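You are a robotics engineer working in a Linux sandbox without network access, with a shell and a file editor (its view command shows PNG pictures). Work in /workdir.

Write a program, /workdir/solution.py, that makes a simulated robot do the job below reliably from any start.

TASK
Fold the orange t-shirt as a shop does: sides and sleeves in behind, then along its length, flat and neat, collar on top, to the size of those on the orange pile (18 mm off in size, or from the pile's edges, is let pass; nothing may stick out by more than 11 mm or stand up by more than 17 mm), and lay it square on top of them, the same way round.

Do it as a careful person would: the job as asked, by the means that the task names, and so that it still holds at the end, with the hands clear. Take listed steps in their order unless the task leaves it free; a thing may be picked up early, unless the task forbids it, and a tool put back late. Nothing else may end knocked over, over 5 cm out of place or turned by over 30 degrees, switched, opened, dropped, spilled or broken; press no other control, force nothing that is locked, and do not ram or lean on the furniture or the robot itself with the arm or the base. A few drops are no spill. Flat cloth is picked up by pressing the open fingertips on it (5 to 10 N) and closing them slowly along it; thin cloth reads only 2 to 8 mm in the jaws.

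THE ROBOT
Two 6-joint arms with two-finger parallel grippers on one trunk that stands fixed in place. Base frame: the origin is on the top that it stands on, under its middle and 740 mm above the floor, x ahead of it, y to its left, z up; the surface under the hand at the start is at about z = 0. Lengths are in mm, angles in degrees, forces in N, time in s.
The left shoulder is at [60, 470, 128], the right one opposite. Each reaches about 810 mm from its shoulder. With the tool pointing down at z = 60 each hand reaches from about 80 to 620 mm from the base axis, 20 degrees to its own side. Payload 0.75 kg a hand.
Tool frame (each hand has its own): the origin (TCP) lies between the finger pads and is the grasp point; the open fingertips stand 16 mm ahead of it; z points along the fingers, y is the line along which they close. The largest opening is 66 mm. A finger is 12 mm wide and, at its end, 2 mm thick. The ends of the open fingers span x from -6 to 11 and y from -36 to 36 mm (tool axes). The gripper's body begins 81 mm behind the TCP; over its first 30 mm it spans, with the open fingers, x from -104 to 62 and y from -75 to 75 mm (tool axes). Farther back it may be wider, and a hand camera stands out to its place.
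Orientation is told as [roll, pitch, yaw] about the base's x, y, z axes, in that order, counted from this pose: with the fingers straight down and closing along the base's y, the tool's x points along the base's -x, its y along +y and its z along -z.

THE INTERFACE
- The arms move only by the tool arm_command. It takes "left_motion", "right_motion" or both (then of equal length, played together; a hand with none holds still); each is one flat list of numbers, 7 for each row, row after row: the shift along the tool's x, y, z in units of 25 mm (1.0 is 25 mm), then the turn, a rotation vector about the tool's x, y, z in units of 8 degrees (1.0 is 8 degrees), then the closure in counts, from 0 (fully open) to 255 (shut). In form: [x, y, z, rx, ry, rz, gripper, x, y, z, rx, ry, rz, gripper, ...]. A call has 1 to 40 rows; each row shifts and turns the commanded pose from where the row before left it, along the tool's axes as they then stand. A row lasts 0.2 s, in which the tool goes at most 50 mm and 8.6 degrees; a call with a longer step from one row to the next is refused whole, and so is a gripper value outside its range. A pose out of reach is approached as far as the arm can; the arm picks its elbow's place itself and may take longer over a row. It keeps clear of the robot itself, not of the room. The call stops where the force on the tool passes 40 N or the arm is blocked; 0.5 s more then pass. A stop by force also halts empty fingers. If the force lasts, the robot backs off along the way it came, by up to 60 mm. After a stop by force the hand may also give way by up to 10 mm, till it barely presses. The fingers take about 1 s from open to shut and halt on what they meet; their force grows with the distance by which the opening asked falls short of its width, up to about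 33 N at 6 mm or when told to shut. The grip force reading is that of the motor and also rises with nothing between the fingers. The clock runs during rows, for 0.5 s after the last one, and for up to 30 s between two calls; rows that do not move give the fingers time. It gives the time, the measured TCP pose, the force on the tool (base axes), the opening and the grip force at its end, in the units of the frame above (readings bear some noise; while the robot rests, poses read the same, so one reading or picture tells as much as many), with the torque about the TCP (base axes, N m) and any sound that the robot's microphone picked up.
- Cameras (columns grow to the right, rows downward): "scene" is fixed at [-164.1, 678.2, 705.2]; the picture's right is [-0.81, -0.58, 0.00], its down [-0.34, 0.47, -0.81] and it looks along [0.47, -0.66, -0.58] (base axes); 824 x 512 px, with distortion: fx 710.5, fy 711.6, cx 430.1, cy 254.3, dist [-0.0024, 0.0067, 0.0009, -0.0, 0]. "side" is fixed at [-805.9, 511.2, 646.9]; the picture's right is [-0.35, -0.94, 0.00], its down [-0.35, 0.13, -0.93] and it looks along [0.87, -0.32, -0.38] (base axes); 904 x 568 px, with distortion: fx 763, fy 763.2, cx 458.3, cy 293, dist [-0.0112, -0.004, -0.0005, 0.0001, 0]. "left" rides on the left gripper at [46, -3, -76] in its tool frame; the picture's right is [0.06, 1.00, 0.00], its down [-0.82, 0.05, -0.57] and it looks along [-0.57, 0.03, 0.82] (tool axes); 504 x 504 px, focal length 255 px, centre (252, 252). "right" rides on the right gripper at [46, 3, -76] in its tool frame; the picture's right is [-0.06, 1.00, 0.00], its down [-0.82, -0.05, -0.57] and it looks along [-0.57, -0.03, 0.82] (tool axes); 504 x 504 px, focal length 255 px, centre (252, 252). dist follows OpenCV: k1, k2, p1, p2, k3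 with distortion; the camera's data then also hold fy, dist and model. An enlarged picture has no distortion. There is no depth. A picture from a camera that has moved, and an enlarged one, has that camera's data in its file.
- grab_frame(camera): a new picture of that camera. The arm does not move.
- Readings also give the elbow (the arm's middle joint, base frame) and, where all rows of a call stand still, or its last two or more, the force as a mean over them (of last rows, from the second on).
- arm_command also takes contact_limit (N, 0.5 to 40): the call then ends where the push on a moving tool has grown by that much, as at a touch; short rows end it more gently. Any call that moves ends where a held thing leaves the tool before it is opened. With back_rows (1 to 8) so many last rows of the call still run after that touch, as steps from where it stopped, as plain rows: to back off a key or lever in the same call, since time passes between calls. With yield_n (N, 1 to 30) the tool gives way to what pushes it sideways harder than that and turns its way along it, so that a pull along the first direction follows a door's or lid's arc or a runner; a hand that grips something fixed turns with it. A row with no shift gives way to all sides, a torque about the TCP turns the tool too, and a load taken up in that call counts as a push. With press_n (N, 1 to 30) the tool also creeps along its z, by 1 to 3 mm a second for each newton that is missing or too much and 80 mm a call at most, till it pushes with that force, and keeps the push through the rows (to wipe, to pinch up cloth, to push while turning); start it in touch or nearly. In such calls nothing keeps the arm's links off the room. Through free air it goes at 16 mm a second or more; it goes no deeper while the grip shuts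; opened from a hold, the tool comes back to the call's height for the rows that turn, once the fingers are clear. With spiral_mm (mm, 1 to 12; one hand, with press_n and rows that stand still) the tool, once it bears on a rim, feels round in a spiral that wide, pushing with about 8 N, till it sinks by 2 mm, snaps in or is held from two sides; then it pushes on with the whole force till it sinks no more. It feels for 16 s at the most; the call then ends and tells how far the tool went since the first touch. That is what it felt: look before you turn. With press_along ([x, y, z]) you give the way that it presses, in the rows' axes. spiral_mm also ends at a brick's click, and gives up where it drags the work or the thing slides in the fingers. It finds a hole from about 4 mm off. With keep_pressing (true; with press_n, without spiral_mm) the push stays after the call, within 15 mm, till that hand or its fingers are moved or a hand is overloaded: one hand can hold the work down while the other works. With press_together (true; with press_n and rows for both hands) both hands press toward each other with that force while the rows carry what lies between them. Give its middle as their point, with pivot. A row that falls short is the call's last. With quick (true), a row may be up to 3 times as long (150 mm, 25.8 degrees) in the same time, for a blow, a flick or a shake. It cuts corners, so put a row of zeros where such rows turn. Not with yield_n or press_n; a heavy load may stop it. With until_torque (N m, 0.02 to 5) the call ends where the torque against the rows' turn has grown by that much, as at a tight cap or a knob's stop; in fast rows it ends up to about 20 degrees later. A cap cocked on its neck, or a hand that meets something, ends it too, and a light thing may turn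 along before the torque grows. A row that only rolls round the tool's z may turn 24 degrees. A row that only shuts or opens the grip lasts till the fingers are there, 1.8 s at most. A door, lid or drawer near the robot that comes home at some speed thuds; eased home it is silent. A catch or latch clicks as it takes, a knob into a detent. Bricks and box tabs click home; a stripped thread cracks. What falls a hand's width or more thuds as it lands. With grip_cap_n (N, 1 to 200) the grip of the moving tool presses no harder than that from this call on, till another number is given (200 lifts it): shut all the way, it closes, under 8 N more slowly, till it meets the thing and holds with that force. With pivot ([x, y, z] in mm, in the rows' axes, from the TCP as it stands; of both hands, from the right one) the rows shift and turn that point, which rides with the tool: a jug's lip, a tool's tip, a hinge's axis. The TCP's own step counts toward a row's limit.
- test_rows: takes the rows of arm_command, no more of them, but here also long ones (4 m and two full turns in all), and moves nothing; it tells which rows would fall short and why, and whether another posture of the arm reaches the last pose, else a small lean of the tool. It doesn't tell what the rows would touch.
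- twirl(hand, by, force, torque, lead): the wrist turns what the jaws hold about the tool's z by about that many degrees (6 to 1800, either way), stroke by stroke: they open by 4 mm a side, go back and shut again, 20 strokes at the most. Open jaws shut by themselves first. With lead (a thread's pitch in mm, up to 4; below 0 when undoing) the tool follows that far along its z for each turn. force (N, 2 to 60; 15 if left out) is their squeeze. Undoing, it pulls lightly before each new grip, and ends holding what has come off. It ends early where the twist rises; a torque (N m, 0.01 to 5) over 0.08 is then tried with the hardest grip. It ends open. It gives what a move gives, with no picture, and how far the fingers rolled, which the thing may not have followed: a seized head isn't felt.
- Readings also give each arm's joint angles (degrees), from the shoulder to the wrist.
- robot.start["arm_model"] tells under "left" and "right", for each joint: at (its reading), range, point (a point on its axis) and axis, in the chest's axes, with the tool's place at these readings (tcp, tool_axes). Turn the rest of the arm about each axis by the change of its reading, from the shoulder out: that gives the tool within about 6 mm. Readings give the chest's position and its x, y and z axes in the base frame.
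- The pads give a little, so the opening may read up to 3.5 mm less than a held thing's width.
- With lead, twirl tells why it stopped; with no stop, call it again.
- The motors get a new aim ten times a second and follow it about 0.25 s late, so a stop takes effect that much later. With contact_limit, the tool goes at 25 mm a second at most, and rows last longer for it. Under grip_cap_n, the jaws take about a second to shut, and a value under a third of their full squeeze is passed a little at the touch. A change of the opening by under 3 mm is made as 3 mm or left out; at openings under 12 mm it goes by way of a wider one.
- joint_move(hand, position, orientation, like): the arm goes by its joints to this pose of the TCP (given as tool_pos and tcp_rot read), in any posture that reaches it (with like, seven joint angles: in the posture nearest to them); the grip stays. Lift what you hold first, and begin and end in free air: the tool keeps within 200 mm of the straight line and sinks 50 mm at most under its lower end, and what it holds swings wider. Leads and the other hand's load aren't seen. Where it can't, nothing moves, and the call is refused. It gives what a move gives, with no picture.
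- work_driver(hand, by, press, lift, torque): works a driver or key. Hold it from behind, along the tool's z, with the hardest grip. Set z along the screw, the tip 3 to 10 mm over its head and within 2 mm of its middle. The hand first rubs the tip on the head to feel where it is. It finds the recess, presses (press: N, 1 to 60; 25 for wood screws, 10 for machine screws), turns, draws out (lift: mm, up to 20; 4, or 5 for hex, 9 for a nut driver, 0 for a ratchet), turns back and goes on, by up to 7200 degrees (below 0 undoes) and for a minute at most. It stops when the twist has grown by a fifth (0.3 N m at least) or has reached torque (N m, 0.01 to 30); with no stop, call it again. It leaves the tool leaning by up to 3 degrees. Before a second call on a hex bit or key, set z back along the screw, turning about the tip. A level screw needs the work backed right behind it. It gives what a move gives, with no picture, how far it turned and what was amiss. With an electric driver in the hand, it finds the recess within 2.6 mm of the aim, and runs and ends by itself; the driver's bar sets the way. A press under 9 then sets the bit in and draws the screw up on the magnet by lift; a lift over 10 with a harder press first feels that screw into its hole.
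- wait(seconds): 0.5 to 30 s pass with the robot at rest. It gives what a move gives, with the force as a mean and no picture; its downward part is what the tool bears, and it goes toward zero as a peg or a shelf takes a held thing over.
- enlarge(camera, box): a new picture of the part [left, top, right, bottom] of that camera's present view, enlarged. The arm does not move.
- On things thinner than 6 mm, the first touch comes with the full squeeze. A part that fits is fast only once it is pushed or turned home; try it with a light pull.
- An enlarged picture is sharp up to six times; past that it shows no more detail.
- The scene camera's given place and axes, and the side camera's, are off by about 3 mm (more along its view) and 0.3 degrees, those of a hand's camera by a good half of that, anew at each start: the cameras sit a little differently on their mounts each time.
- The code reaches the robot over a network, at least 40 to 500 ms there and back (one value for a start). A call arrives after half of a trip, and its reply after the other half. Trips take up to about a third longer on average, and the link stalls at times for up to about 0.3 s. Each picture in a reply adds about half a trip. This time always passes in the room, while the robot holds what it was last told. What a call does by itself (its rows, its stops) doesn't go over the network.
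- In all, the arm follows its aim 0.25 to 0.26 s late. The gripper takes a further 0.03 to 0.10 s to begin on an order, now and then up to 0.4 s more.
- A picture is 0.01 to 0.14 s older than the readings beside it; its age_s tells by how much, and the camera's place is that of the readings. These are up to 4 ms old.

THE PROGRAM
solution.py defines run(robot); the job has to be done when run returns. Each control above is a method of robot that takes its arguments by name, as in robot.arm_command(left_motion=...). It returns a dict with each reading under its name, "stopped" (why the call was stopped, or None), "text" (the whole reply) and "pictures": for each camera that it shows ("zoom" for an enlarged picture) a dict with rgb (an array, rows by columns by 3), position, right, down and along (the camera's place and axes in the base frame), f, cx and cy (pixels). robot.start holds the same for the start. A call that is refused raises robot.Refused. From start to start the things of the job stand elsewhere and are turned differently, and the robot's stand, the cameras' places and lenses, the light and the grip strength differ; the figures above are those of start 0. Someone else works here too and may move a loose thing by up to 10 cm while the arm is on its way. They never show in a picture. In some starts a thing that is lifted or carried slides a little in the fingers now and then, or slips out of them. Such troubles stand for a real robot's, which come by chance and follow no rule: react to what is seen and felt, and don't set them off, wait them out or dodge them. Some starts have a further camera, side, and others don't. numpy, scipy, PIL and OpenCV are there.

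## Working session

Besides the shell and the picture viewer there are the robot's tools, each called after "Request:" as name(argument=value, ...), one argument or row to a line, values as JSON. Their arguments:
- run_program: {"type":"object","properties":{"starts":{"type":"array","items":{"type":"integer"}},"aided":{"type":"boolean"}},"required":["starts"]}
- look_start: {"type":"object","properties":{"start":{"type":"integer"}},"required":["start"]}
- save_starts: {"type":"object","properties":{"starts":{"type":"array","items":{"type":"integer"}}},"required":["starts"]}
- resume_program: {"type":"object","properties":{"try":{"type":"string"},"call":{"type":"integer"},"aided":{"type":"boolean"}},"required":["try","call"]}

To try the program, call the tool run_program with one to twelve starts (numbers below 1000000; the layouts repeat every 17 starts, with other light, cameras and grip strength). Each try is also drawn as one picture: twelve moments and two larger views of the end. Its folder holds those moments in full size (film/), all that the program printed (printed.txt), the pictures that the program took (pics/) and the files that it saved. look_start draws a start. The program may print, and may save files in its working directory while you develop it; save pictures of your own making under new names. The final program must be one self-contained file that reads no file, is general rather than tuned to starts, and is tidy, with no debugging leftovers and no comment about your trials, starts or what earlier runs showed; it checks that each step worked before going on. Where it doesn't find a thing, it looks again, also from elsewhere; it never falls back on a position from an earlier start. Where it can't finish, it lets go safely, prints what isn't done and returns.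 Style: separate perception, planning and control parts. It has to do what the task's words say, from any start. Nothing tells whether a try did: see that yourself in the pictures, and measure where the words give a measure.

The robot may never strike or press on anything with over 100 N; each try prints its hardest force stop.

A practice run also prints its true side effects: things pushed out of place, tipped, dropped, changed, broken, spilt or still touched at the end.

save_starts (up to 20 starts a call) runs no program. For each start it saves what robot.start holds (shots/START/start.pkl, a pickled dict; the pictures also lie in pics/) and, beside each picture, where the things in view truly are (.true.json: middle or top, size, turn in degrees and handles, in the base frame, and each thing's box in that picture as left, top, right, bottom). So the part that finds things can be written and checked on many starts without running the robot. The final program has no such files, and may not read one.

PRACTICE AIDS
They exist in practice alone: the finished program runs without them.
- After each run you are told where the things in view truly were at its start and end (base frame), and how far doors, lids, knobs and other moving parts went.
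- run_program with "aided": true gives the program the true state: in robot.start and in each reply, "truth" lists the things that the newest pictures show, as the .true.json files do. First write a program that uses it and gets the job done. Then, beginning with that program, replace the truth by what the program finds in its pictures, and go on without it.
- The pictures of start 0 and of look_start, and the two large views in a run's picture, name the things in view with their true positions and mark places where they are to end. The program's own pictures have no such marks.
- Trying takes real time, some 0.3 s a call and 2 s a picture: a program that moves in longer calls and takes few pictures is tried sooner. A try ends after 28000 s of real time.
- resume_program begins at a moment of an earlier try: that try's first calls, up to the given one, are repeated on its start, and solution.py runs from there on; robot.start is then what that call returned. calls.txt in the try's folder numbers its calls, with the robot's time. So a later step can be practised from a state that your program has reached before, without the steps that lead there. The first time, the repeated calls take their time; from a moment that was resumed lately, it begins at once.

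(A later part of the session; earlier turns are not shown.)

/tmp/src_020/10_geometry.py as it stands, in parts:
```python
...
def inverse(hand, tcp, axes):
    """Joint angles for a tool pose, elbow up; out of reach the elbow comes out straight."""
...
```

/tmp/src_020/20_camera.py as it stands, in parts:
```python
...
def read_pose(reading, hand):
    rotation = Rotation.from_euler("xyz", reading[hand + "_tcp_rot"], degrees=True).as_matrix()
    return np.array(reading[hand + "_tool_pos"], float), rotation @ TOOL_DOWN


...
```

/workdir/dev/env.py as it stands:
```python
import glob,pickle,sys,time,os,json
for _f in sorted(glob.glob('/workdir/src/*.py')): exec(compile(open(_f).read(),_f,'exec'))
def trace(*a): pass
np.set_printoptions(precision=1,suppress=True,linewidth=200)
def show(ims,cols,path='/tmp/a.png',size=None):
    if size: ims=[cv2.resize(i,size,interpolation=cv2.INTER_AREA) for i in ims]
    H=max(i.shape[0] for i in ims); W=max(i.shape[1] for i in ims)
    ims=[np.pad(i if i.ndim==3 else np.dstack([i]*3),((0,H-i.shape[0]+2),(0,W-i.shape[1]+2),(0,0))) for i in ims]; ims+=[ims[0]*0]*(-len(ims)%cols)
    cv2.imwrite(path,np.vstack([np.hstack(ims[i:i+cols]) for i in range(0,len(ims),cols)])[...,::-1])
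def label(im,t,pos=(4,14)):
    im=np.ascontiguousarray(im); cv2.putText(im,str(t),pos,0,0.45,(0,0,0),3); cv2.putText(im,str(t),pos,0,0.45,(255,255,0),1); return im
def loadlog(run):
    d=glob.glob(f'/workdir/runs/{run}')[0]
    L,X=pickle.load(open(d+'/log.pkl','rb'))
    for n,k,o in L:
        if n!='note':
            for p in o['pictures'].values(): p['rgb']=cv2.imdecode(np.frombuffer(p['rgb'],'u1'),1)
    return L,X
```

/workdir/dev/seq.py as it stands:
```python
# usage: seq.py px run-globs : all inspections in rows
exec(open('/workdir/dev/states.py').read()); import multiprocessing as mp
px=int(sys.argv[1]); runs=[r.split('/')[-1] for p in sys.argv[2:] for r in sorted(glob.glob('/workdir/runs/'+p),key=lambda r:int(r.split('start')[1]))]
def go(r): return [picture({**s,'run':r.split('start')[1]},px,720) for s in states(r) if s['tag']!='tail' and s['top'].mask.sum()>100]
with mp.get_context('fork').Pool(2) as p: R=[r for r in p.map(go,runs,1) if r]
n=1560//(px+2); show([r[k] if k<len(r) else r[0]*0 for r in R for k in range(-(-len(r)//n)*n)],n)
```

Request:
run_program(
  starts=[34,35,37,39,40,42,46,47,48,50,24,27],
  aided=true,
)

```text
start 34: the program ran to its end; ended at 297 s after 135 calls; force stops 0; side effects: none; picture: runs/021_start34/film.png
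truly, at the start (base frame, mm): orange t-shirt middle [161.0, 112.0, 30.0], its own corners (two of the hem, then the upper outer ends) [[84.0, 135.0, 2.0], [149.0, 83.0, 4.0], [147.0, 26.0, 1.0], [109.0, 203.0, 1.0]], the middle of its top edge [260.0, 84.0, 9.0], 18% lying open; folded orange t-shirt middle [115.0, -216.0, 31.0], turned -113.0 degrees; folded orange t-shirt middle [121.0, -223.0, 10.0], turned -116.0 degrees
truly, at the end (base frame, mm): orange t-shirt middle [104.0, -219.0, 56.0], its own corners (two of the hem, then the upper outer ends) [[224.0, -224.0, 49.0], [168.0, -335.0, 48.0], [150.0, -225.0, 56.0], [186.0, -164.0, 53.0]], the middle of its top edge [219.0, -261.0, 43.0], 27% lying open; folded orange t-shirt middle [113.0, -215.0, 31.0], turned -113.0 degrees; folded orange t-shirt middle [120.0, -222.0, 10.0], turned -116.0 degrees
left undone []
real 2389

start 35: the program ran to its end; ended at 512 s after 215 calls; force stops 0; side effects: none; picture: runs/021_start35/film.png
truly, at the start (base frame, mm): orange t-shirt middle [164.0, 128.0, 30.0], its own corners (two of the hem, then the upper outer ends) [[195.0, 53.0, 2.0], [194.0, 136.0, 4.0], [240.0, 170.0, 1.0], [126.0, 30.0, 1.0]], the middle of its top edge [124.0, 222.0, 9.0], 18% lying open; folded orange t-shirt middle [524.0, 236.0, 31.0], turned 59.0 degrees; folded orange t-shirt middle [513.0, 244.0, 10.0], turned 56.0 degrees
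truly, at the end (base frame, mm): orange t-shirt middle [247.0, -29.0, 7.0], its own corners (two of the hem, then the upper outer ends) [[60.0, -265.0, 2.0], [347.0, -105.0, 15.0], [190.0, 265.0, 7.0], [408.0, -205.0, 7.0]], the middle of its top edge [389.0, 80.0, 2.0], 61% lying open; folded orange t-shirt middle [524.0, 236.0, 31.0], turned 59.0 degrees; folded orange t-shirt middle [513.0, 244.0, 10.0], turned 56.0 degrees
left undone ['the shirt could not be spread and folded']
real 5136

start 37: the program ran to its end; ended at 494 s after 216 calls; force stops 0; side effects: none; picture: runs/021_start37/film.png
truly, at the start (base frame, mm): orange t-shirt middle [203.0, 219.0, 30.0], its own corners (two of the hem, then the upper outer ends) [[262.0, 165.0, 2.0], [226.0, 240.0, 4.0], [253.0, 290.0, 1.0], [211.0, 115.0, 1.0]], the middle of its top edge [126.0, 287.0, 9.0], 17% lying open; folded orange t-shirt middle [499.0, 359.0, 31.0], turned 63.0 degrees; folded orange t-shirt middle [488.0, 367.0, 10.0], turned 61.0 degrees
truly, at the end (base frame, mm): orange t-shirt middle [340.0, 88.0, 10.0], its own corners (two of the hem, then the upper outer ends) [[495.0, -63.0, 5.0], [569.0, 64.0, 2.0], [228.0, 132.0, 11.0], [275.0, 21.0, 1.0]], the middle of its top edge [173.0, 228.0, 4.0], 60% lying open; folded orange t-shirt middle [499.0, 359.0, 31.0], turned 63.0 degrees; folded orange t-shirt middle [488.0, 367.0, 10.0], turned 61.0 degrees
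left undone ['the shirt could not be spread and folded']
real 3886

start 39: the program ran to its end; ended at 519 s after 204 calls; force stops 0; side effects: camp pile was pushed out of place; picture: runs/021_start39/film.png
truly, at the start (base frame, mm): orange t-shirt middle [213.0, -14.0, 30.0], its own corners (two of the hem, then the upper outer ends) [[285.0, -49.0, 2.0], [229.0, 12.0, 4.0], [241.0, 68.0, 1.0], [250.0, -112.0, 1.0]], the middle of its top edge [120.0, 30.0, 9.0], 18% lying open; folded orange t-shirt middle [273.0, 269.0, 31.0], turned 102.0 degrees; folded orange t-shirt middle [260.0, 267.0, 10.0], turned 99.0 degrees
truly, at the end (base frame, mm): orange t-shirt middle [422.0, -44.0, 11.0], its own corners (two of the hem, then the upper outer ends) [[236.0, -117.0, 2.0], [414.0, -339.0, 7.0], [316.0, -66.0, 3.0], [510.0, 145.0, 10.0]], the middle of its top edge [443.0, 122.0, 3.0], 48% lying open; folded orange t-shirt middle [305.0, 313.0, 31.0], turned 80.0 degrees; folded orange t-shirt middle [250.0, 278.0, 10.0], turned 88.0 degrees
left undone ['the shirt could not be spread and folded']
real 3943

start 40: the program ran to its end; ended at 581 s after 303 calls; force stops 6, the hardest at 40 N; side effects: camp pile was pushed out of place; picture: runs/021_start40/film.png
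truly, at the start (base frame, mm): orange t-shirt middle [170.0, 101.0, 30.0], its own corners (two of the hem, then the upper outer ends) [[188.0, 23.0, 2.0], [200.0, 105.0, 4.0], [251.0, 131.0, 1.0], [117.0, 10.0, 1.0]], the middle of its top edge [145.0, 200.0, 9.0], 18% lying open; folded orange t-shirt middle [504.0, 395.0, 31.0], turned 66.0 degrees; folded orange t-shirt middle [494.0, 404.0, 10.0], turned 64.0 degrees
truly, at the end (base frame, mm): orange t-shirt middle [482.0, 211.0, 55.0], its own corners (two of the hem, then the upper outer ends) [[401.0, 212.0, 67.0], [433.0, 351.0, 50.0], [419.0, 227.0, 59.0], [462.0, 225.0, 51.0]], the middle of its top edge [372.0, 259.0, 44.0], 30% lying open; folded orange t-shirt middle [474.0, 213.0, 31.0], turned 64.0 degrees; folded orange t-shirt middle [463.0, 221.0, 10.0], turned 61.0 degrees
left undone ["the pile isn't back in its place"]
real 4065

start 42: the program ran to its end; ended at 474 s after 429 calls; force stops 0; side effects: none; picture: runs/021_start42/film.png
truly, at the start (base frame, mm): orange t-shirt middle [288.0, -97.0, 30.0], its own corners (two of the hem, then the upper outer ends) [[369.0, -98.0, 2.0], [292.0, -67.0, 4.0], [279.0, -11.0, 1.0], [364.0, -170.0, 1.0]], the middle of its top edge [186.0, -97.0, 9.0], 18% lying open; folded orange t-shirt middle [224.0, 268.0, 31.0], turned 103.0 degrees; folded orange t-shirt middle [211.0, 266.0, 10.0], turned 100.0 degrees
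truly, at the end (base frame, mm): orange t-shirt middle [288.0, -97.0, 30.0], its own corners (two of the hem, then the upper outer ends) [[369.0, -98.0, 2.0], [292.0, -67.0, 4.0], [279.0, -11.0, 1.0], [364.0, -170.0, 1.0]], the middle of its top edge [186.0, -97.0, 9.0], 18% lying open; folded orange t-shirt middle [224.0, 268.0, 31.0], turned 103.0 degrees
gave up the robot refused a move
real 681

start 46: the program ran to its end; ended at 634 s after 274 calls; force stops 2, the hardest at 40 N; side effects: camp pile was pushed out of place; picture: runs/021_start46/film.png
truly, at the start (base frame, mm): orange t-shirt middle [251.0, 93.0, 30.0], its own corners (two of the hem, then the upper outer ends) [[285.0, 20.0, 2.0], [281.0, 103.0, 4.0], [325.0, 138.0, 1.0], [217.0, -6.0, 1.0]], the middle of its top edge [208.0, 186.0, 9.0], 18% lying open; folded orange t-shirt middle [335.0, 434.0, 31.0], turned 53.0 degrees; folded orange t-shirt middle [326.0, 445.0, 10.0], turned 50.0 degrees
truly, at the end (base frame, mm): orange t-shirt middle [573.0, 419.0, 51.0], its own corners (two of the hem, then the upper outer ends) [[450.0, 464.0, 54.0], [622.0, 582.0, 8.0], [529.0, 445.0, 48.0], [569.0, 466.0, 47.0]], the middle of its top edge [467.0, 487.0, 43.0], 30% lying open; folded orange t-shirt middle [562.0, 420.0, 31.0], turned 52.0 degrees; folded orange t-shirt middle [558.0, 420.0, 10.0], turned 51.0 degrees
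left undone ["the pile isn't back in its place"]
real 4910

start 47: the program ran to its end; ended at 491 s after 192 calls; force stops 0; side effects: none; picture: runs/021_start47/film.png
truly, at the start (base frame, mm): orange t-shirt middle [262.0, 89.0, 30.0], its own corners (two of the hem, then the upper outer ends) [[184.0, 107.0, 2.0], [252.0, 60.0, 4.0], [254.0, 3.0, 1.0], [203.0, 176.0, 1.0]], the middle of its top edge [362.0, 69.0, 9.0], 18% lying open; folded orange t-shirt middle [179.0, -212.0, 31.0], turned -94.0 degrees; folded orange t-shirt middle [188.0, -224.0, 10.0], turned -97.0 degrees
truly, at the end (base frame, mm): orange t-shirt middle [426.0, 124.0, 5.0], its own corners (two of the hem, then the upper outer ends) [[202.0, -46.0, 4.0], [206.0, 283.0, 10.0], [533.0, 388.0, 20.0], [513.0, -111.0, 12.0]], the middle of its top edge [426.0, 131.0, 6.0], 71% lying open; folded orange t-shirt middle [179.0, -212.0, 31.0], turned -94.0 degrees; folded orange t-shirt middle [188.0, -224.0, 10.0], turned -97.0 degrees
left undone ['the shirt could not be spread and folded']
real 3905

start 48: the program ran to its end; ended at 506 s after 234 calls; force stops 2, the hardest at 40 N; side effects: camp pile was pushed out of place; picture: runs/021_start48/film.png
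truly, at the start (base frame, mm): orange t-shirt middle [196.0, 163.0, 30.0], its own corners (two of the hem, then the upper outer ends) [[256.0, 110.0, 2.0], [219.0, 183.0, 4.0], [245.0, 234.0, 1.0], [205.0, 58.0, 1.0]], the middle of its top edge [118.0, 229.0, 9.0], 18% lying open; folded orange t-shirt middle [513.0, 423.0, 31.0], turned 24.0 degrees; folded orange t-shirt middle [514.0, 433.0, 10.0], turned 21.0 degrees
truly, at the end (base frame, mm): orange t-shirt middle [568.0, 409.0, 54.0], its own corners (two of the hem, then the upper outer ends) [[485.0, 472.0, 63.0], [593.0, 511.0, 52.0], [544.0, 480.0, 48.0], [563.0, 454.0, 46.0]], the middle of its top edge [512.0, 518.0, 43.0], 29% lying open; folded orange t-shirt middle [554.0, 409.0, 31.0], turned 28.0 degrees; folded orange t-shirt middle [560.0, 410.0, 10.0], turned 24.0 degrees
left undone ['the shirt sticks out over the pile', "the pile isn't back in its place"]
real 3096

start 50: the program ran to its end; ended at 555 s after 219 calls; force stops 0; side effects: none; picture: runs/021_start50/film.png
truly, at the start (base frame, mm): orange t-shirt middle [151.0, 93.0, 30.0], its own corners (two of the hem, then the upper outer ends) [[180.0, 18.0, 2.0], [180.0, 101.0, 4.0], [227.0, 134.0, 1.0], [112.0, -4.0, 1.0]], the middle of its top edge [112.0, 188.0, 9.0], 18% lying open; folded orange t-shirt middle [491.0, 360.0, 31.0], turned 52.0 degrees; folded orange t-shirt middle [482.0, 371.0, 10.0], turned 50.0 degrees
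truly, at the end (base frame, mm): orange t-shirt middle [438.0, 21.0, 10.0], its own corners (two of the hem, then the upper outer ends) [[380.0, -257.0, 19.0], [511.0, -6.0, 23.0], [496.0, 222.0, 15.0], [213.0, 39.0, 6.0]], the middle of its top edge [445.0, 196.0, 2.0], 52% lying open; folded orange t-shirt middle [491.0, 360.0, 31.0], turned 52.0 degrees; folded orange t-shirt middle [482.0, 371.0, 10.0], turned 50.0 degrees
left undone ['the shirt could not be spread and folded']
real 5505

start 24: the program ran to its end; ended at 425 s after 205 calls; force stops 0; side effects: camp pile was pushed out of place; picture: runs/021_start24/film.png
truly, at the start (base frame, mm): orange t-shirt middle [187.0, 71.0, 30.0], its own corners (two of the hem, then the upper outer ends) [[267.0, 61.0, 2.0], [195.0, 101.0, 4.0], [188.0, 158.0, 1.0], [254.0, -10.0, 1.0]], the middle of its top edge [86.0, 83.0, 9.0], 18% lying open; folded orange t-shirt middle [340.0, 419.0, 31.0], turned 63.0 degrees; folded orange t-shirt middle [335.0, 425.0, 10.0], turned 61.0 degrees
truly, at the end (base frame, mm): orange t-shirt middle [459.0, 161.0, 57.0], its own corners (two of the hem, then the upper outer ends) [[343.0, 173.0, 49.0], [414.0, 269.0, 49.0], [428.0, 213.0, 58.0], [405.0, 185.0, 70.0]], the middle of its top edge [352.0, 215.0, 45.0], 29% lying open; folded orange t-shirt middle [453.0, 170.0, 31.0], turned 63.0 degrees; folded orange t-shirt middle [448.0, 176.0, 10.0], turned 60.0 degrees
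left undone ['the shirt sticks out over the pile', "the pile isn't back in its place"]
real 2962

start 27: the program ran to its end; ended at 495 s after 230 calls; force stops 0; side effects: none; picture: runs/021_start27/film.png
truly, at the start (base frame, mm): orange t-shirt middle [148.0, 47.0, 30.0], its own corners (two of the hem, then the upper outer ends) [[229.0, 39.0, 2.0], [155.0, 78.0, 4.0], [147.0, 134.0, 1.0], [217.0, -32.0, 1.0]], the middle of its top edge [47.0, 56.0, 9.0], 18% lying open; folded orange t-shirt middle [319.0, 432.0, 31.0], turned 81.0 degrees; folded orange t-shirt middle [311.0, 448.0, 10.0], turned 78.0 degrees
truly, at the end (base frame, mm): orange t-shirt middle [334.0, 417.0, 58.0], its own corners (two of the hem, then the upper outer ends) [[222.0, 421.0, 59.0], [256.0, 473.0, 58.0], [293.0, 410.0, 57.0], [280.0, 441.0, 69.0]], the middle of its top edge [212.0, 443.0, 48.0], 27% lying open; folded orange t-shirt middle [323.0, 415.0, 31.0], turned 80.0 degrees; folded orange t-shirt middle [317.0, 430.0, 10.0], turned 80.0 degrees
left undone []
real 3664
```

```bash
cd /workdir; tail -n 12 runs/021_start42/trace.txt | cut -c1-330; sed -n 1,14p runs/021_start42/trace.txt | cut -c1-260; cat dev/tr.py | head -20; grep -c . runs/021_start42/calls.txt; tail -n 8 runs/021_start42/calls.txt | cut -c1-300
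```

```text
370 arm_command rows=7 t=459.2 real=2 {'quick': True} l:[337.7, 133.7, 423.0] F[3.2, -3.3, 4.8] g65.9 ['left hand out of reach, approached as far as the arm can: row 1 (row 1: joint 3, 5 at its end (1 is at the shoulder); short by 33.0 mm and 8.0 degrees)', 'stops so far: 1']
371 arm_command rows=6 t=460.3 real=1 {'quick': True} l:[341.3, 135.4, 421.8] F[0.6, -0.3, -0.8] g65.9 ['left hand out of reach, approached as far as the arm can: row 1 (row 1: joint 3, 5 at its end (1 is at the shoulder); short by 94.0 mm and 21.0 degrees)', 'stops so far: 1']
372 wait rows=0 t=462.0 real=1 {'seconds': 0.5} l:[341.2, 135.5, 422.0] F[0.2, -0.9, -1.4] g65.9 r:[304.7, -164.0, 286.3] F[1.2, 6.1, 1.8] g65.9 ['stops so far: 1']
373 arm_command rows=11 t=465.1 real=3 {'quick': True} r:[336.1, -452.1, 260.2] F[6.9, 1.0, 4.1] g65.9 ['stops so far: 1']
374 arm_command rows=7 t=466.1 real=1 {'quick': True} l:[343.0, 139.5, 424.5] F[2.7, -4.1, 7.7] g65.9 r:[335.6, -452.0, 259.9] F[8.1, -0.2, 2.2] g65.9 ['left hand out of reach, approached as far as the arm can: row 1 (row 1: joint 3, 5 at its end (1 is at the shoulder); short by 33.0 mm and 8.0 degrees)', 'stops so far: 1']
375 arm_command rows=6 t=467.2 real=1 {'quick': True} l:[343.9, 140.8, 425.7] F[3.7, -3.6, 10.0] g65.9 r:[335.4, -452.0, 259.8] F[6.8, 1.1, 3.1] g65.9 ['left hand out of reach, approached as far as the arm can: row 1 (row 1: joint 3, 5 at its end (1 is at the shoulder); short by 90.0 mm and 21.0 degrees)', 'stops so far: 1']
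376 wait rows=0 t=468.9 real=1 {'seconds': 0.5} l:[343.9, 140.9, 425.7] F[3.8, -3.5, 9.0] g65.9 r:[335.1, -452.0, 259.7] F[6.2, 0.8, 3.1] g65.9 ['stops so far: 1']
# gave up the robot refused a move
377 arm_command rows=7 t=470.1 real=1 {'quick': True} l:[348.9, 140.1, 419.4] F[-3.4, 2.8, -11.3] g65.9 ['left hand out of reach, approached as far as the arm can: row 1 (row 1: joint 3, 5 at its end (1 is at the shoulder); short by 34.0 mm and 8.0 degrees)', 'stops so far: 1']
378 arm_command rows=6 t=471.1 real=1 {'quick': True} l:[348.7, 144.4, 425.0] F[4.0, -4.0, 9.0] g65.9 ['left hand out of reach, approached as far as the arm can: row 1 (row 1: joint 3, 5 at its end (1 is at the shoulder); short by 92.0 mm and 21.0 degrees)', 'stops so far: 1']
379 wait rows=0 t=472.9 real=1 {'seconds': 0.5} l:[348.7, 144.4, 425.1] F[3.5, -2.7, 8.6] g65.9 r:[334.6, -452.1, 259.8] F[4.5, 0.5, 1.8] g65.9 ['stops so far: 1']
380 arm_command rows=1 t=473.9 real=1 {} r:[331.6, -450.9, 260.8] F[6.2, -0.4, 1.0] g65.9 ['stops so far: 1']
# None
1 arm_command rows=9 t=6.4 real=5 {'quick': True} l:[209.1, 136.3, 563.2] F[1.3, -1.4, 0.9] g65.9 r:[275.7, -262.3, 504.9] F[-1.6, 0.0, -5.5] g65.9
2 grab_frame {'camera': 'left'} real=3
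3 grab_frame {'camera': 'right'} real=1
4 arm_command rows=5 t=9.5 real=2 {'quick': True} l:[270.6, 272.9, 556.8] F[-1.7, 0.0, -1.6] g65.9 r:[147.4, -167.8, 480.4] F[3.1, 5.2, 9.7] g65.9
5 grab_frame {'camera': 'left'} real=1
6 grab_frame {'camera': 'right'} real=1
7 arm_command rows=14 t=14.4 real=4 {'quick': True} l:[513.9, 451.1, 423.3] F[-2.9, -0.2, 1.0] g65.9 r:[384.4, -399.8, 481.4] F[-6.6, -3.2, -12.8] g65.9
8 grab_frame {'camera': 'left'} real=2
9 grab_frame {'camera': 'right'} real=1
10 arm_command rows=8 t=18.9 real=4 {'quick': True} l:[499.6, 373.1, 432.6] F[-2.0, -0.9, -2.4] g65.9 r:[173.2, -126.0, 456.5] F[1.4, 4.8, 7.3] g65.9 STOP stopped in row 8 (left hand): the arm was blocked; the commanded pose is now the measured one ['stops so 
11 grab_frame {'camera': 'left'} real=1
12 grab_frame {'camera': 'right'} real=1
13 arm_command rows=15 t=21.4 real=2 {'quick': True} l:[500.9, 350.6, 418.7] F[-4.9, 0.1, -8.6] g65.9 r:[204.3, -144.9, 453.4] F[1.0, 2.7, -0.4] g65.9 ['left hand out of reach, approached as far as the arm can: row 2 (row 2: joint 3 at its end (1 is at the sho
# usage: tr.py run [skip-regex] : the notes of a trace, with times
import sys,re,glob
skip=sys.argv[2] if len(sys.argv)>2 else 'truth|zoom|lay plan|tuck plan|calib'
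for d in sorted(glob.glob('/workdir/runs/'+sys.argv[1])):
    print('==',d[-12:]); t=0
    for l in open(d+'/trace.txt'):
        m=re.search(r' t=([\d.]+)',l)
        if m and not l.startswith('#'):
            t=float(m[1])
            if 'STOP' in l or 'out of reach' in l: print(f'{t:.0f} !!',re.sub(r'F\[.*?\]','',l)[:230].strip())
        elif l.startswith('#') and not re.match('# p?('+skip+')',l): print(f'{t:.0f}',re.sub(r'\.\d\b','',l[2:]).replace(', ',',').strip()[:170])
380
373 465.1 s arm_command
374 466.1 s arm_command
375 467.2 s arm_command
376 468.9 s wait
377 470.1 s arm_command
378 471.1 s arm_command
379 472.9 s wait
380 473.9 s arm_command
```

```bash
cd /workdir && python3 dev/seq.py 128 021_start35 021_start37 021_start39 021_start47 021_start50 021_start46 021_start40 2>&1 | tail -3; python3 -c "
import cv2;print(cv2.imread('/tmp/a.png').shape)"
```

```text
(910, 1560, 3)
```

View /tmp/a.png

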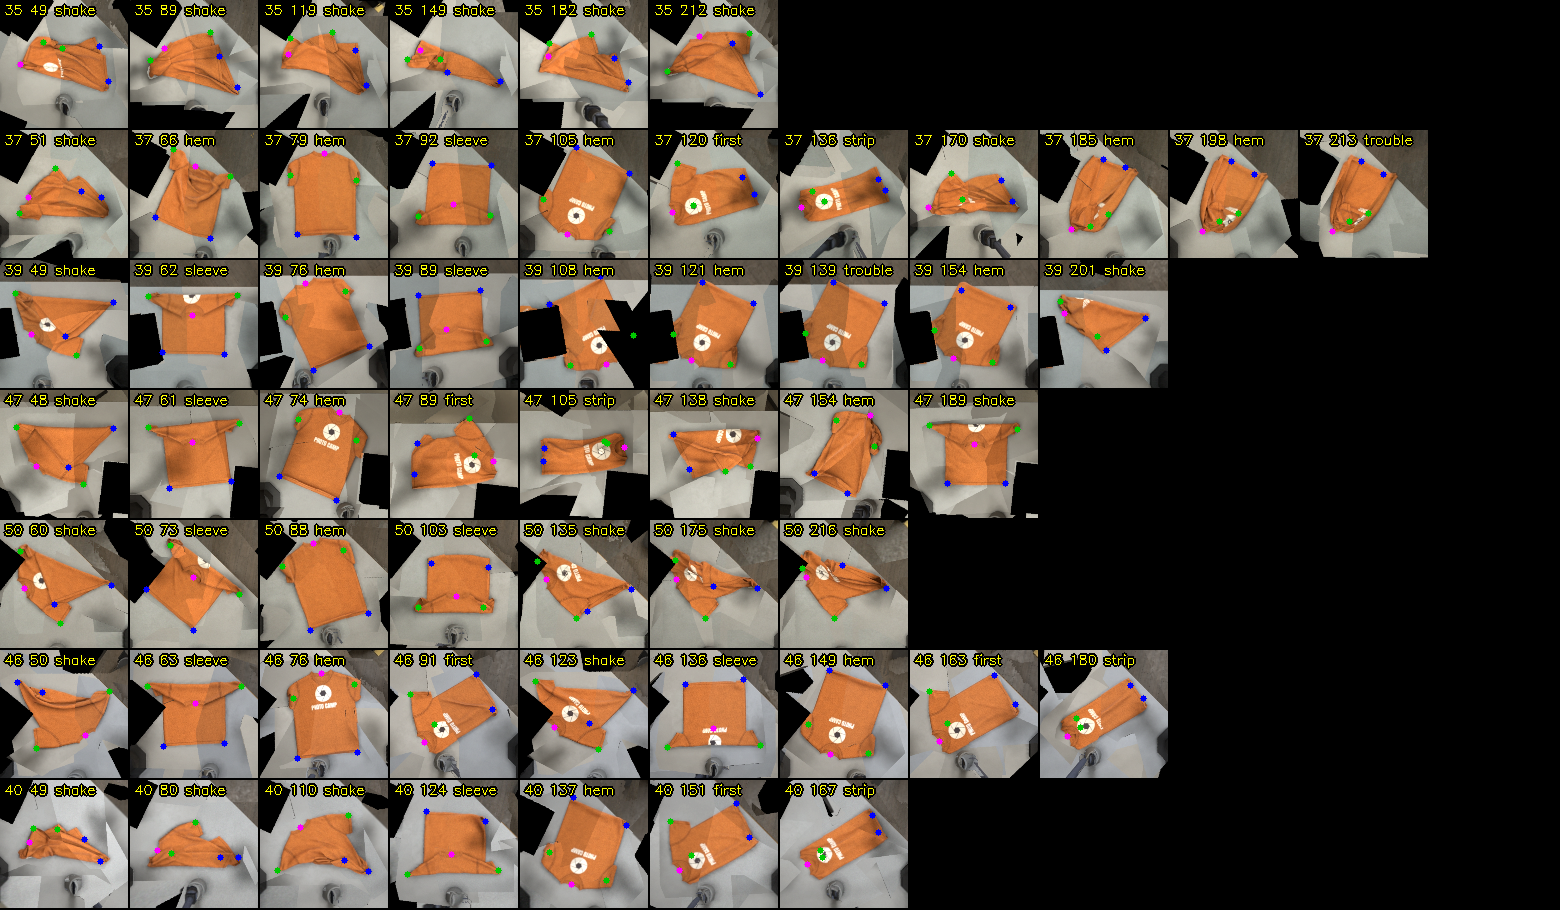

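```bash
cd /workdir && python3 - <<'E'
exec(open('dev/env.py').read())
L,X=loadlog('021_start42'); n=0
for name,k,o in L[1:]:
    if name=='note': continue
    n+=1
    if name=='arm_command' and n<20:
        print(n,o['left_joint angles'] if 'left_joint angles' in o else [x for x in o if 'joint' in x], inverse('left',*read_pose(o,'left')),o['stopped'])
E
cat dev/seq.py
```

```text
1 [69.3, 14.3, 0.0, 1.7, -6.7, 114.5, 142.4] [ -69.2    4.9   20.6    6.3  105.1 -143.5] None
4 [12.5, 15.3, 0.0, 0.9, 66.6, 126.8, 169.4] [ -12.5    5.4   21.   -60.4  122.4 -158.5] None
7 [-17.7, 39.7, 0.0, 1.1, 64.0, 119.6, 140.5] [  17.7   29.7   21.1  -59.4  114.9 -130.6] None
10 [-6.9, 37.3, 0.0, 1.2, 59.1, 119.4, 145.8] [   6.9   27.5   21.   -54.8  114.1 -136.5] stopped in row 8 (left hand): the arm was blocked; the commanded pose is now the measured one
13 [-3.1, 37.5, 0.0, 2.9, 55.7, 120.0, 136.9] [   3.1   29.3   19.5  -52.1  115.1 -129.3] None
17 [-4.1, 37.3, 0.0, 2.4, 56.0, 121.5, 135.2] [   4.2   28.6   19.8  -52.1  116.4 -127.1] None
18 [-4.4, 37.4, 0.0, 3.3, 56.2, 121.8, 133.9] [   4.4   30.1   17.8  -52.8  117.7 -127.1] None
19 [-4.5, 37.3, 0.0, 3.9, 55.9, 122.1, 132.7] [   4.6   30.2   18.2  -52.5  117.9 -126. ] None
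# usage: seq.py px run-globs : all inspections in rows
exec(open('/workdir/dev/states.py').read()); import multiprocessing as mp
px=int(sys.argv[1]); runs=[r.split('/')[-1] for p in sys.argv[2:] for r in sorted(glob.glob('/workdir/runs/'+p),key=lambda r:int(r.split('start')[1]))]
def go(r): return [picture({**s,'run':r.split('start')[1]},px,720) for s in states(r) if s['tag']!='tail' and s['top'].mask.sum()>100]
with mp.get_context('fork').Pool(2) as p: R=[r for r in p.map(go,runs,1) if r]
n=1560//(px+2); show([r[k] if k<len(r) else r[0]*0 for r in R for k in range(-(-len(r)//n)*n)],n)
```

```bash
cd /workdir && for s in 40 46 48 24; do python3 dev/tr.py 021_start$s 'zoom|lay plan|tuck plan|calib|truth \[\[' | awk '/ strip \[/{p=1} p' | awk '/ptruth/{if($0 ~ /,10\]/)next; if($3==last)next; last=$3} {print}' | tail -n 38 | cut -c1-200; echo; done
```

```text
391 strip [204,194] [-0,-2]
391 regular 473 199 3 [6,-8]
397 pileat [502,397] 154 34 4
397 ptruth [504,395,31] 156
397 drag plan 0 [-90,240]
410 dragged [-13,-11,7] 5
417 pileat [492,154] 155 35 4
417 ptruth [495,152,31] 157
417 stack [[201,-71,0],[293,-16,0]] [249,-46] 120 [492,154] 155
427 pinched right [-3,-2,-4] 6 [8,7] 11 left [3,2,-1] 6 [-22,-13] 10
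435 placed right [558,64,62] [-5,1,1] [22,37] -3 left [598,160,62] [0,6,1] [-0,-27] -4
462 over [[-15,-8,-6,2,-9,-15,-20,-19,-12,-25,-25],[-25,-2,0,1,0,-2,-2,-4,-5,-7,-7],[-25,-10,18,15,11,7,3,-1,-5,-8,-19],[-25,2,1,0,1,2,2,7,13,8,-25]]
462 packet 6 the shirt sticks out over the pile [-1,0] 9 66
475 over [[-15,-8,-6,2,-10,-15,-20,-20,-14,-25,-25],[-25,-3,-3,-3,-1,-2,-3,-5,-7,-11,-11],[-25,-10,15,9,10,5,3,-2,-6,-8,-19],[-25,2,1,0,1,1,2,7,13,8,-25]]
475 packet 12 None [-1,0] -1 67
475 push plan [90,-225] 136 right [42,-105]
482 !! 221 arm_command rows=8 t=481.8 real=2 {} r:[476.9, 11.9, 18.1]  g66.0 STOP stopped in row 4 (right hand): the force on the tool passed its limit at 40 N (the readings are from after the stop); 
491 pileat [491,154] 163 67 4
491 push plan [59,-236] 147 right [53,-95]
497 !! 235 arm_command rows=8 t=497.4 real=2 {} r:[509.7, 23.0, 16.9]  g65.8 STOP stopped in row 5 (right hand): the force on the tool passed its limit at 40 N (the readings are from after the stop); 
508 pileat [492,153] 162 65 4
508 push plan [62,-236] 147 right [54,-95]
515 !! 249 arm_command rows=8 t=515.4 real=7 {} r:[514.1, 27.6, 17.5]  g65.6 STOP stopped in row 6 (right hand): the force on the tool passed its limit at 40 N (the readings are from after the stop); 
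525 pileat [492,154] 169 66 4
525 push plan [34,-241] 163 right [37,-86]
532 !! 263 arm_command rows=8 t=532.4 real=2 {} r:[516.1, 15.6, 16.6]  g66.0 STOP stopped in row 5 (right hand): the force on the tool passed its limit at 40 N (the readings are from after the stop); 
541 pileat [491,155] 162 70 4
541 push plan [61,-233] 146 right [54,-94]
548 !! 277 arm_command rows=8 t=548.0 real=5 {} r:[512.2, 25.6, 16.9]  g65.6 STOP stopped in row 5 (right hand): the force on the tool passed its limit at 40 N (the readings are from after the stop); 
558 pileat [492,153] 165 66 4
558 push plan [51,-238] 149 right [50,-97]
566 !! 291 arm_command rows=8 t=566.1 real=16 {} r:[502.1, 84.7, 15.7]  g66.0 STOP stopped in row 8 (right hand): the force on the tool passed its limit at 40 N (the readings are from after the stop);
577 pileat [472,214] 157 64 4
577 ptruth [474,213,31] 154
577 home 185 2

474 strip [203,192] [-2,-4]
474 regular 481 197 2 [0,2]
483 pileat [337,434] 142 35 4
483 ptruth [335,434,31] 143
483 drag plan 0 [-285,165]
500 dragged [-8,-7,4] 4
508 pileat [472,140] 141 37 4
508 ptruth [472,139,31] 144
508 stack [[183,-82,0],[273,-27,0]] [230,-57] 121 [472,140] 141
520 pinched right [-2,-2,-4] 7 [2,2] 12 left [4,2,-5] 6 [-32,-9] 11
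529 placed right [511,40,59] [-0,0,4] [15,30] 2 left [573,121,61] [4,4,2] [-0,-22] -4
550 over [[-25,-18,-9,3,-6,-12,-25,-7,-5,-13,-25],[-25,-10,-8,-7,-5,-10,-5,-3,-3,-3,-4],[-25,-1,1,2,2,0,-2,-4,-8,-8,-25],[-1,4,1,-3,-3,0,14,1,0,-9,-25]]
550 packet 6 None [-1,3] 0 71
550 push plan [287,-147] 258 right [81,-125]
559 !! 224 arm_command rows=10 t=558.9 real=2 {} r:[443.3, -5.2, 16.3]  g66.1 STOP stopped in row 4 (right hand): the force on the tool passed its limit at 40 N (the readings are from after the stop);
571 pileat [474,141] 132 71 4
571 ptruth [473,138,31] 144
571 push plan [307,-99] 240 right [122,-79]
580 !! 238 arm_command rows=10 t=580.5 real=48 {} r:[475.9, 54.9, 14.1]  g65.5 STOP stopped in row 8 (right hand): the force on the tool passed its limit at 40 N (the readings are from after the stop)
592 pileat [453,187] 137 70 4
592 ptruth [455,185,31] 143
592 push plan [251,-105] 239 left [73,-178]
603 pushed [6,6,7] [0,6,7] [14,16] -2
612 pileat [558,313] 122 70 4
612 push plan [221,120] 266 left [107,-65]
621 pushed [5,8,11] [6,17,6] [4,21] 0
629 pileat [562,425] 137 69 4
629 ptruth [562,420,31] 142
629 push plan [172,144] inf
629 home 225 -4

304 regular 476 196 1 [8,3]
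313 pileat [508,418] 117 35 4
313 ptruth [513,423,31] 114
313 drag plan 0 [-270,195]
327 dragged [-11,-8,4] 4
336 pileat [474,101] 111 36 4
336 ptruth [478,105,31] 113
336 stack [[172,-14,0],[269,26,0]] [222,3] 112 [474,101] 111
351 pinched right [-2,-1,-2] 6 [-7,-1] 14 left [5,3,-4] 6 [-24,-10] 13
360 placed right [456,-5,59] [1,1,4] [22,15] -7 left [551,26,59] [7,9,4] [5,-29] -3
375 over [[-25,-25,-8,-15,-19,-25,-25,-18,-13,-8,-25],[-25,1,3,4,6,8,5,4,2,-2,-6],[-25,-14,-5,-2,-5,-7,-8,-10,-9,-11,-17],[-12,-3,-1,3,8,15,18,17,7,-14,-25]]
375 packet 6 the shirt sticks out over the pile [-3,-3] -2 68
375 ptruth [481,100,31] 114
391 over [[-25,-25,-10,-15,-19,-25,-25,-19,-14,-12,-25],[-25,-4,-1,3,3,5,5,4,2,-2,-6],[-25,-14,-5,-2,-5,-7,-9,-10,-10,-12,-18],[-12,-4,-1,3,8,15,18,17,7,-14,-25]]
391 packet 12 the shirt sticks out over the pile [-3,-3] -11 69
391 failed the shirt sticks out over the pile
400 push plan [282,-148] 202 right [135,-125]
408 !! 172 arm_command rows=12 t=408.2 real=33 {} r:[480.2, 71.0, 23.3]  g65.5 STOP stopped in row 11 (right hand): the force on the tool passed its limit at 40 N (the readings are from after the stop
421 pileat [506,208] 121 67 4
421 ptruth [513,205,31] 117
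421 push plan [178,-111] 149 right [59,-37]
432 pushed [0,-0,-11] [-3,7,0] [12,49] 0
441 pileat [518,257] 117 67 4
441 ptruth [523,254,31] 113
441 push plan [146,-66] 195 right [16,-13]
450 !! 198 arm_command rows=4 t=450.3 real=1 {} r:[499.4, 104.2, 24.6]  g65.5 STOP stopped in row 4 (right hand): the force on the tool passed its limit at 40 N (the readings are from after the stop);
463 pileat [520,257] 122 66 4
463 ptruth [525,255,31] 114
463 push plan [142,-75] 226 left [114,-106]
474 pushed [8,9,6] [8,29,4] [5,21] -0
482 pileat [554,394] 118 68 4
482 ptruth [559,390,31] 115
482 push plan [42,28] 232 left [23,-11]
491 pushed [8,9,8] [4,20,6] [-4,8] -0
500 pileat [549,413] 122 67 4
500 ptruth [554,409,31] 118
500 push plan [25,32] inf
500 home 41 4

344 strip [206,206] [0,9]
344 regular 481 206 8 [-2,-1]
351 pileat [344,417] 152 35 4
351 ptruth [340,419,31] 153
351 drag plan 0 [-210,180]
366 dragged [-7,-6,4] 6
373 pileat [457,168] 150 34 4
373 ptruth [453,170,31] 153
373 stack [[214,-122,0],[312,-62,0]] [264,-95] 121 [457,168] 150
385 pinched right [-5,-2,-5] 6 [6,3] 14 left [5,3,-3] 4 [-23,-18] 11
393 placed right [509,75,65] [-0,-3,-1] [15,37] -1 left [564,170,62] [1,4,1] [-7,-20] -5
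405 over [[-25,-25,-20,-7,-13,-16,-15,-4,-10,-13,-25],[-25,-6,-6,-4,-1,0,0,-1,-3,-7,-8],[-25,-9,14,12,12,10,4,-1,-5,-7,-25],[-25,-5,-2,-1,1,5,13,18,16,-12,-25]]
405 packet 6 the shirt sticks out over the pile [-9,-2] 6 75
418 over [[-25,-25,-25,-7,-13,-16,-15,-4,-10,-15,-25],[-25,-6,-6,-4,-1,-1,-2,-5,-9,-9,-25],[-25,-9,14,12,12,10,4,-1,-5,-7,-25],[-25,-8,-2,-1,1,0,10,17,15,-12,-25]]
418 packet 12 the shirt sticks out over the pile [-10,-2] 30 75
418 failed the shirt sticks out over the pile
424 push plan [219,-164] inf
424 home 274 -1
```

```bash
cd /workdir && Z=2 python3 dev/packets.py 256 stacked 021_start34 021_start27 021_start40 021_start46 021_start48 021_start24; grep -h "STOP" runs/021_start40/trace.txt runs/021_start46/trace.txt runs/021_start48/trace.txt | cut -c1-110; grep -B4 -m1 "STOP" runs/021_start40/trace.txt | cut -c1-200
```

```text
221 arm_command rows=8 t=481.8 real=2 {} r:[476.9, 11.9, 18.1] F[13.0, 13.8, 1.2] g66.0 STOP stopped in row 4 
235 arm_command rows=8 t=497.4 real=2 {} r:[509.7, 23.0, 16.9] F[4.8, 5.4, 0.6] g65.8 STOP stopped in row 5 (r
249 arm_command rows=8 t=515.4 real=7 {} r:[514.1, 27.6, 17.5] F[1.3, 2.9, 0.7] g65.6 STOP stopped in row 6 (r
263 arm_command rows=8 t=532.4 real=2 {} r:[516.1, 15.6, 16.6] F[13.3, 12.0, 1.1] g66.0 STOP stopped in row 5 
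277 arm_command rows=8 t=548.0 real=5 {} r:[512.2, 25.6, 16.9] F[-2.1, -0.3, -0.4] g65.6 STOP stopped in row 5
291 arm_command rows=8 t=566.1 real=16 {} r:[502.1, 84.7, 15.7] F[7.1, 8.2, -0.9] g66.0 STOP stopped in row 8 
224 arm_command rows=10 t=558.9 real=2 {} r:[443.3, -5.2, 16.3] F[8.1, 10.8, -0.1] g66.1 STOP stopped in row 4
238 arm_command rows=10 t=580.5 real=48 {} r:[475.9, 54.9, 14.1] F[11.2, 13.3, -0.2] g65.5 STOP stopped in row
65 arm_command rows=5 t=167.6 real=34 {} l:[140.5, 279.5, 19.6] F[0.7, -0.5, 4.8] g10.1 r:[434.5, -35.3, 19.0]
172 arm_command rows=12 t=408.2 real=33 {} r:[480.2, 71.0, 23.3] F[9.1, 10.7, 0.4] g65.5 STOP stopped in row 1
198 arm_command rows=4 t=450.3 real=1 {} r:[499.4, 104.2, 24.6] F[13.1, 13.4, 0.5] g65.5 STOP stopped in row 4
# ptruth [486.0, 161.0, 10.0] 155.0
# push plan [90.6, -225.6] 136.9 right [42.3, -105.3]
219 arm_command rows=10 t=478.7 real=4 {'quick': True} l:[327.1, 439.6, 258.9] F[-0.2, 0.1, 2.8] g66.0 r:[467.3, -4.2, 136.5] F[-10.9, -12.2, -1.6] g66.0
220 arm_command rows=6 t=480.5 real=3 {} r:[469.2, -0.9, 33.1] F[1.8, 2.1, 3.2] g66.0
221 arm_command rows=8 t=481.8 real=2 {} r:[476.9, 11.9, 18.1] F[13.0, 13.8, 1.2] g66.0 STOP stopped in row 4 (right hand): the force on the tool passed its limit at 40 N (the readings are from after 
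```

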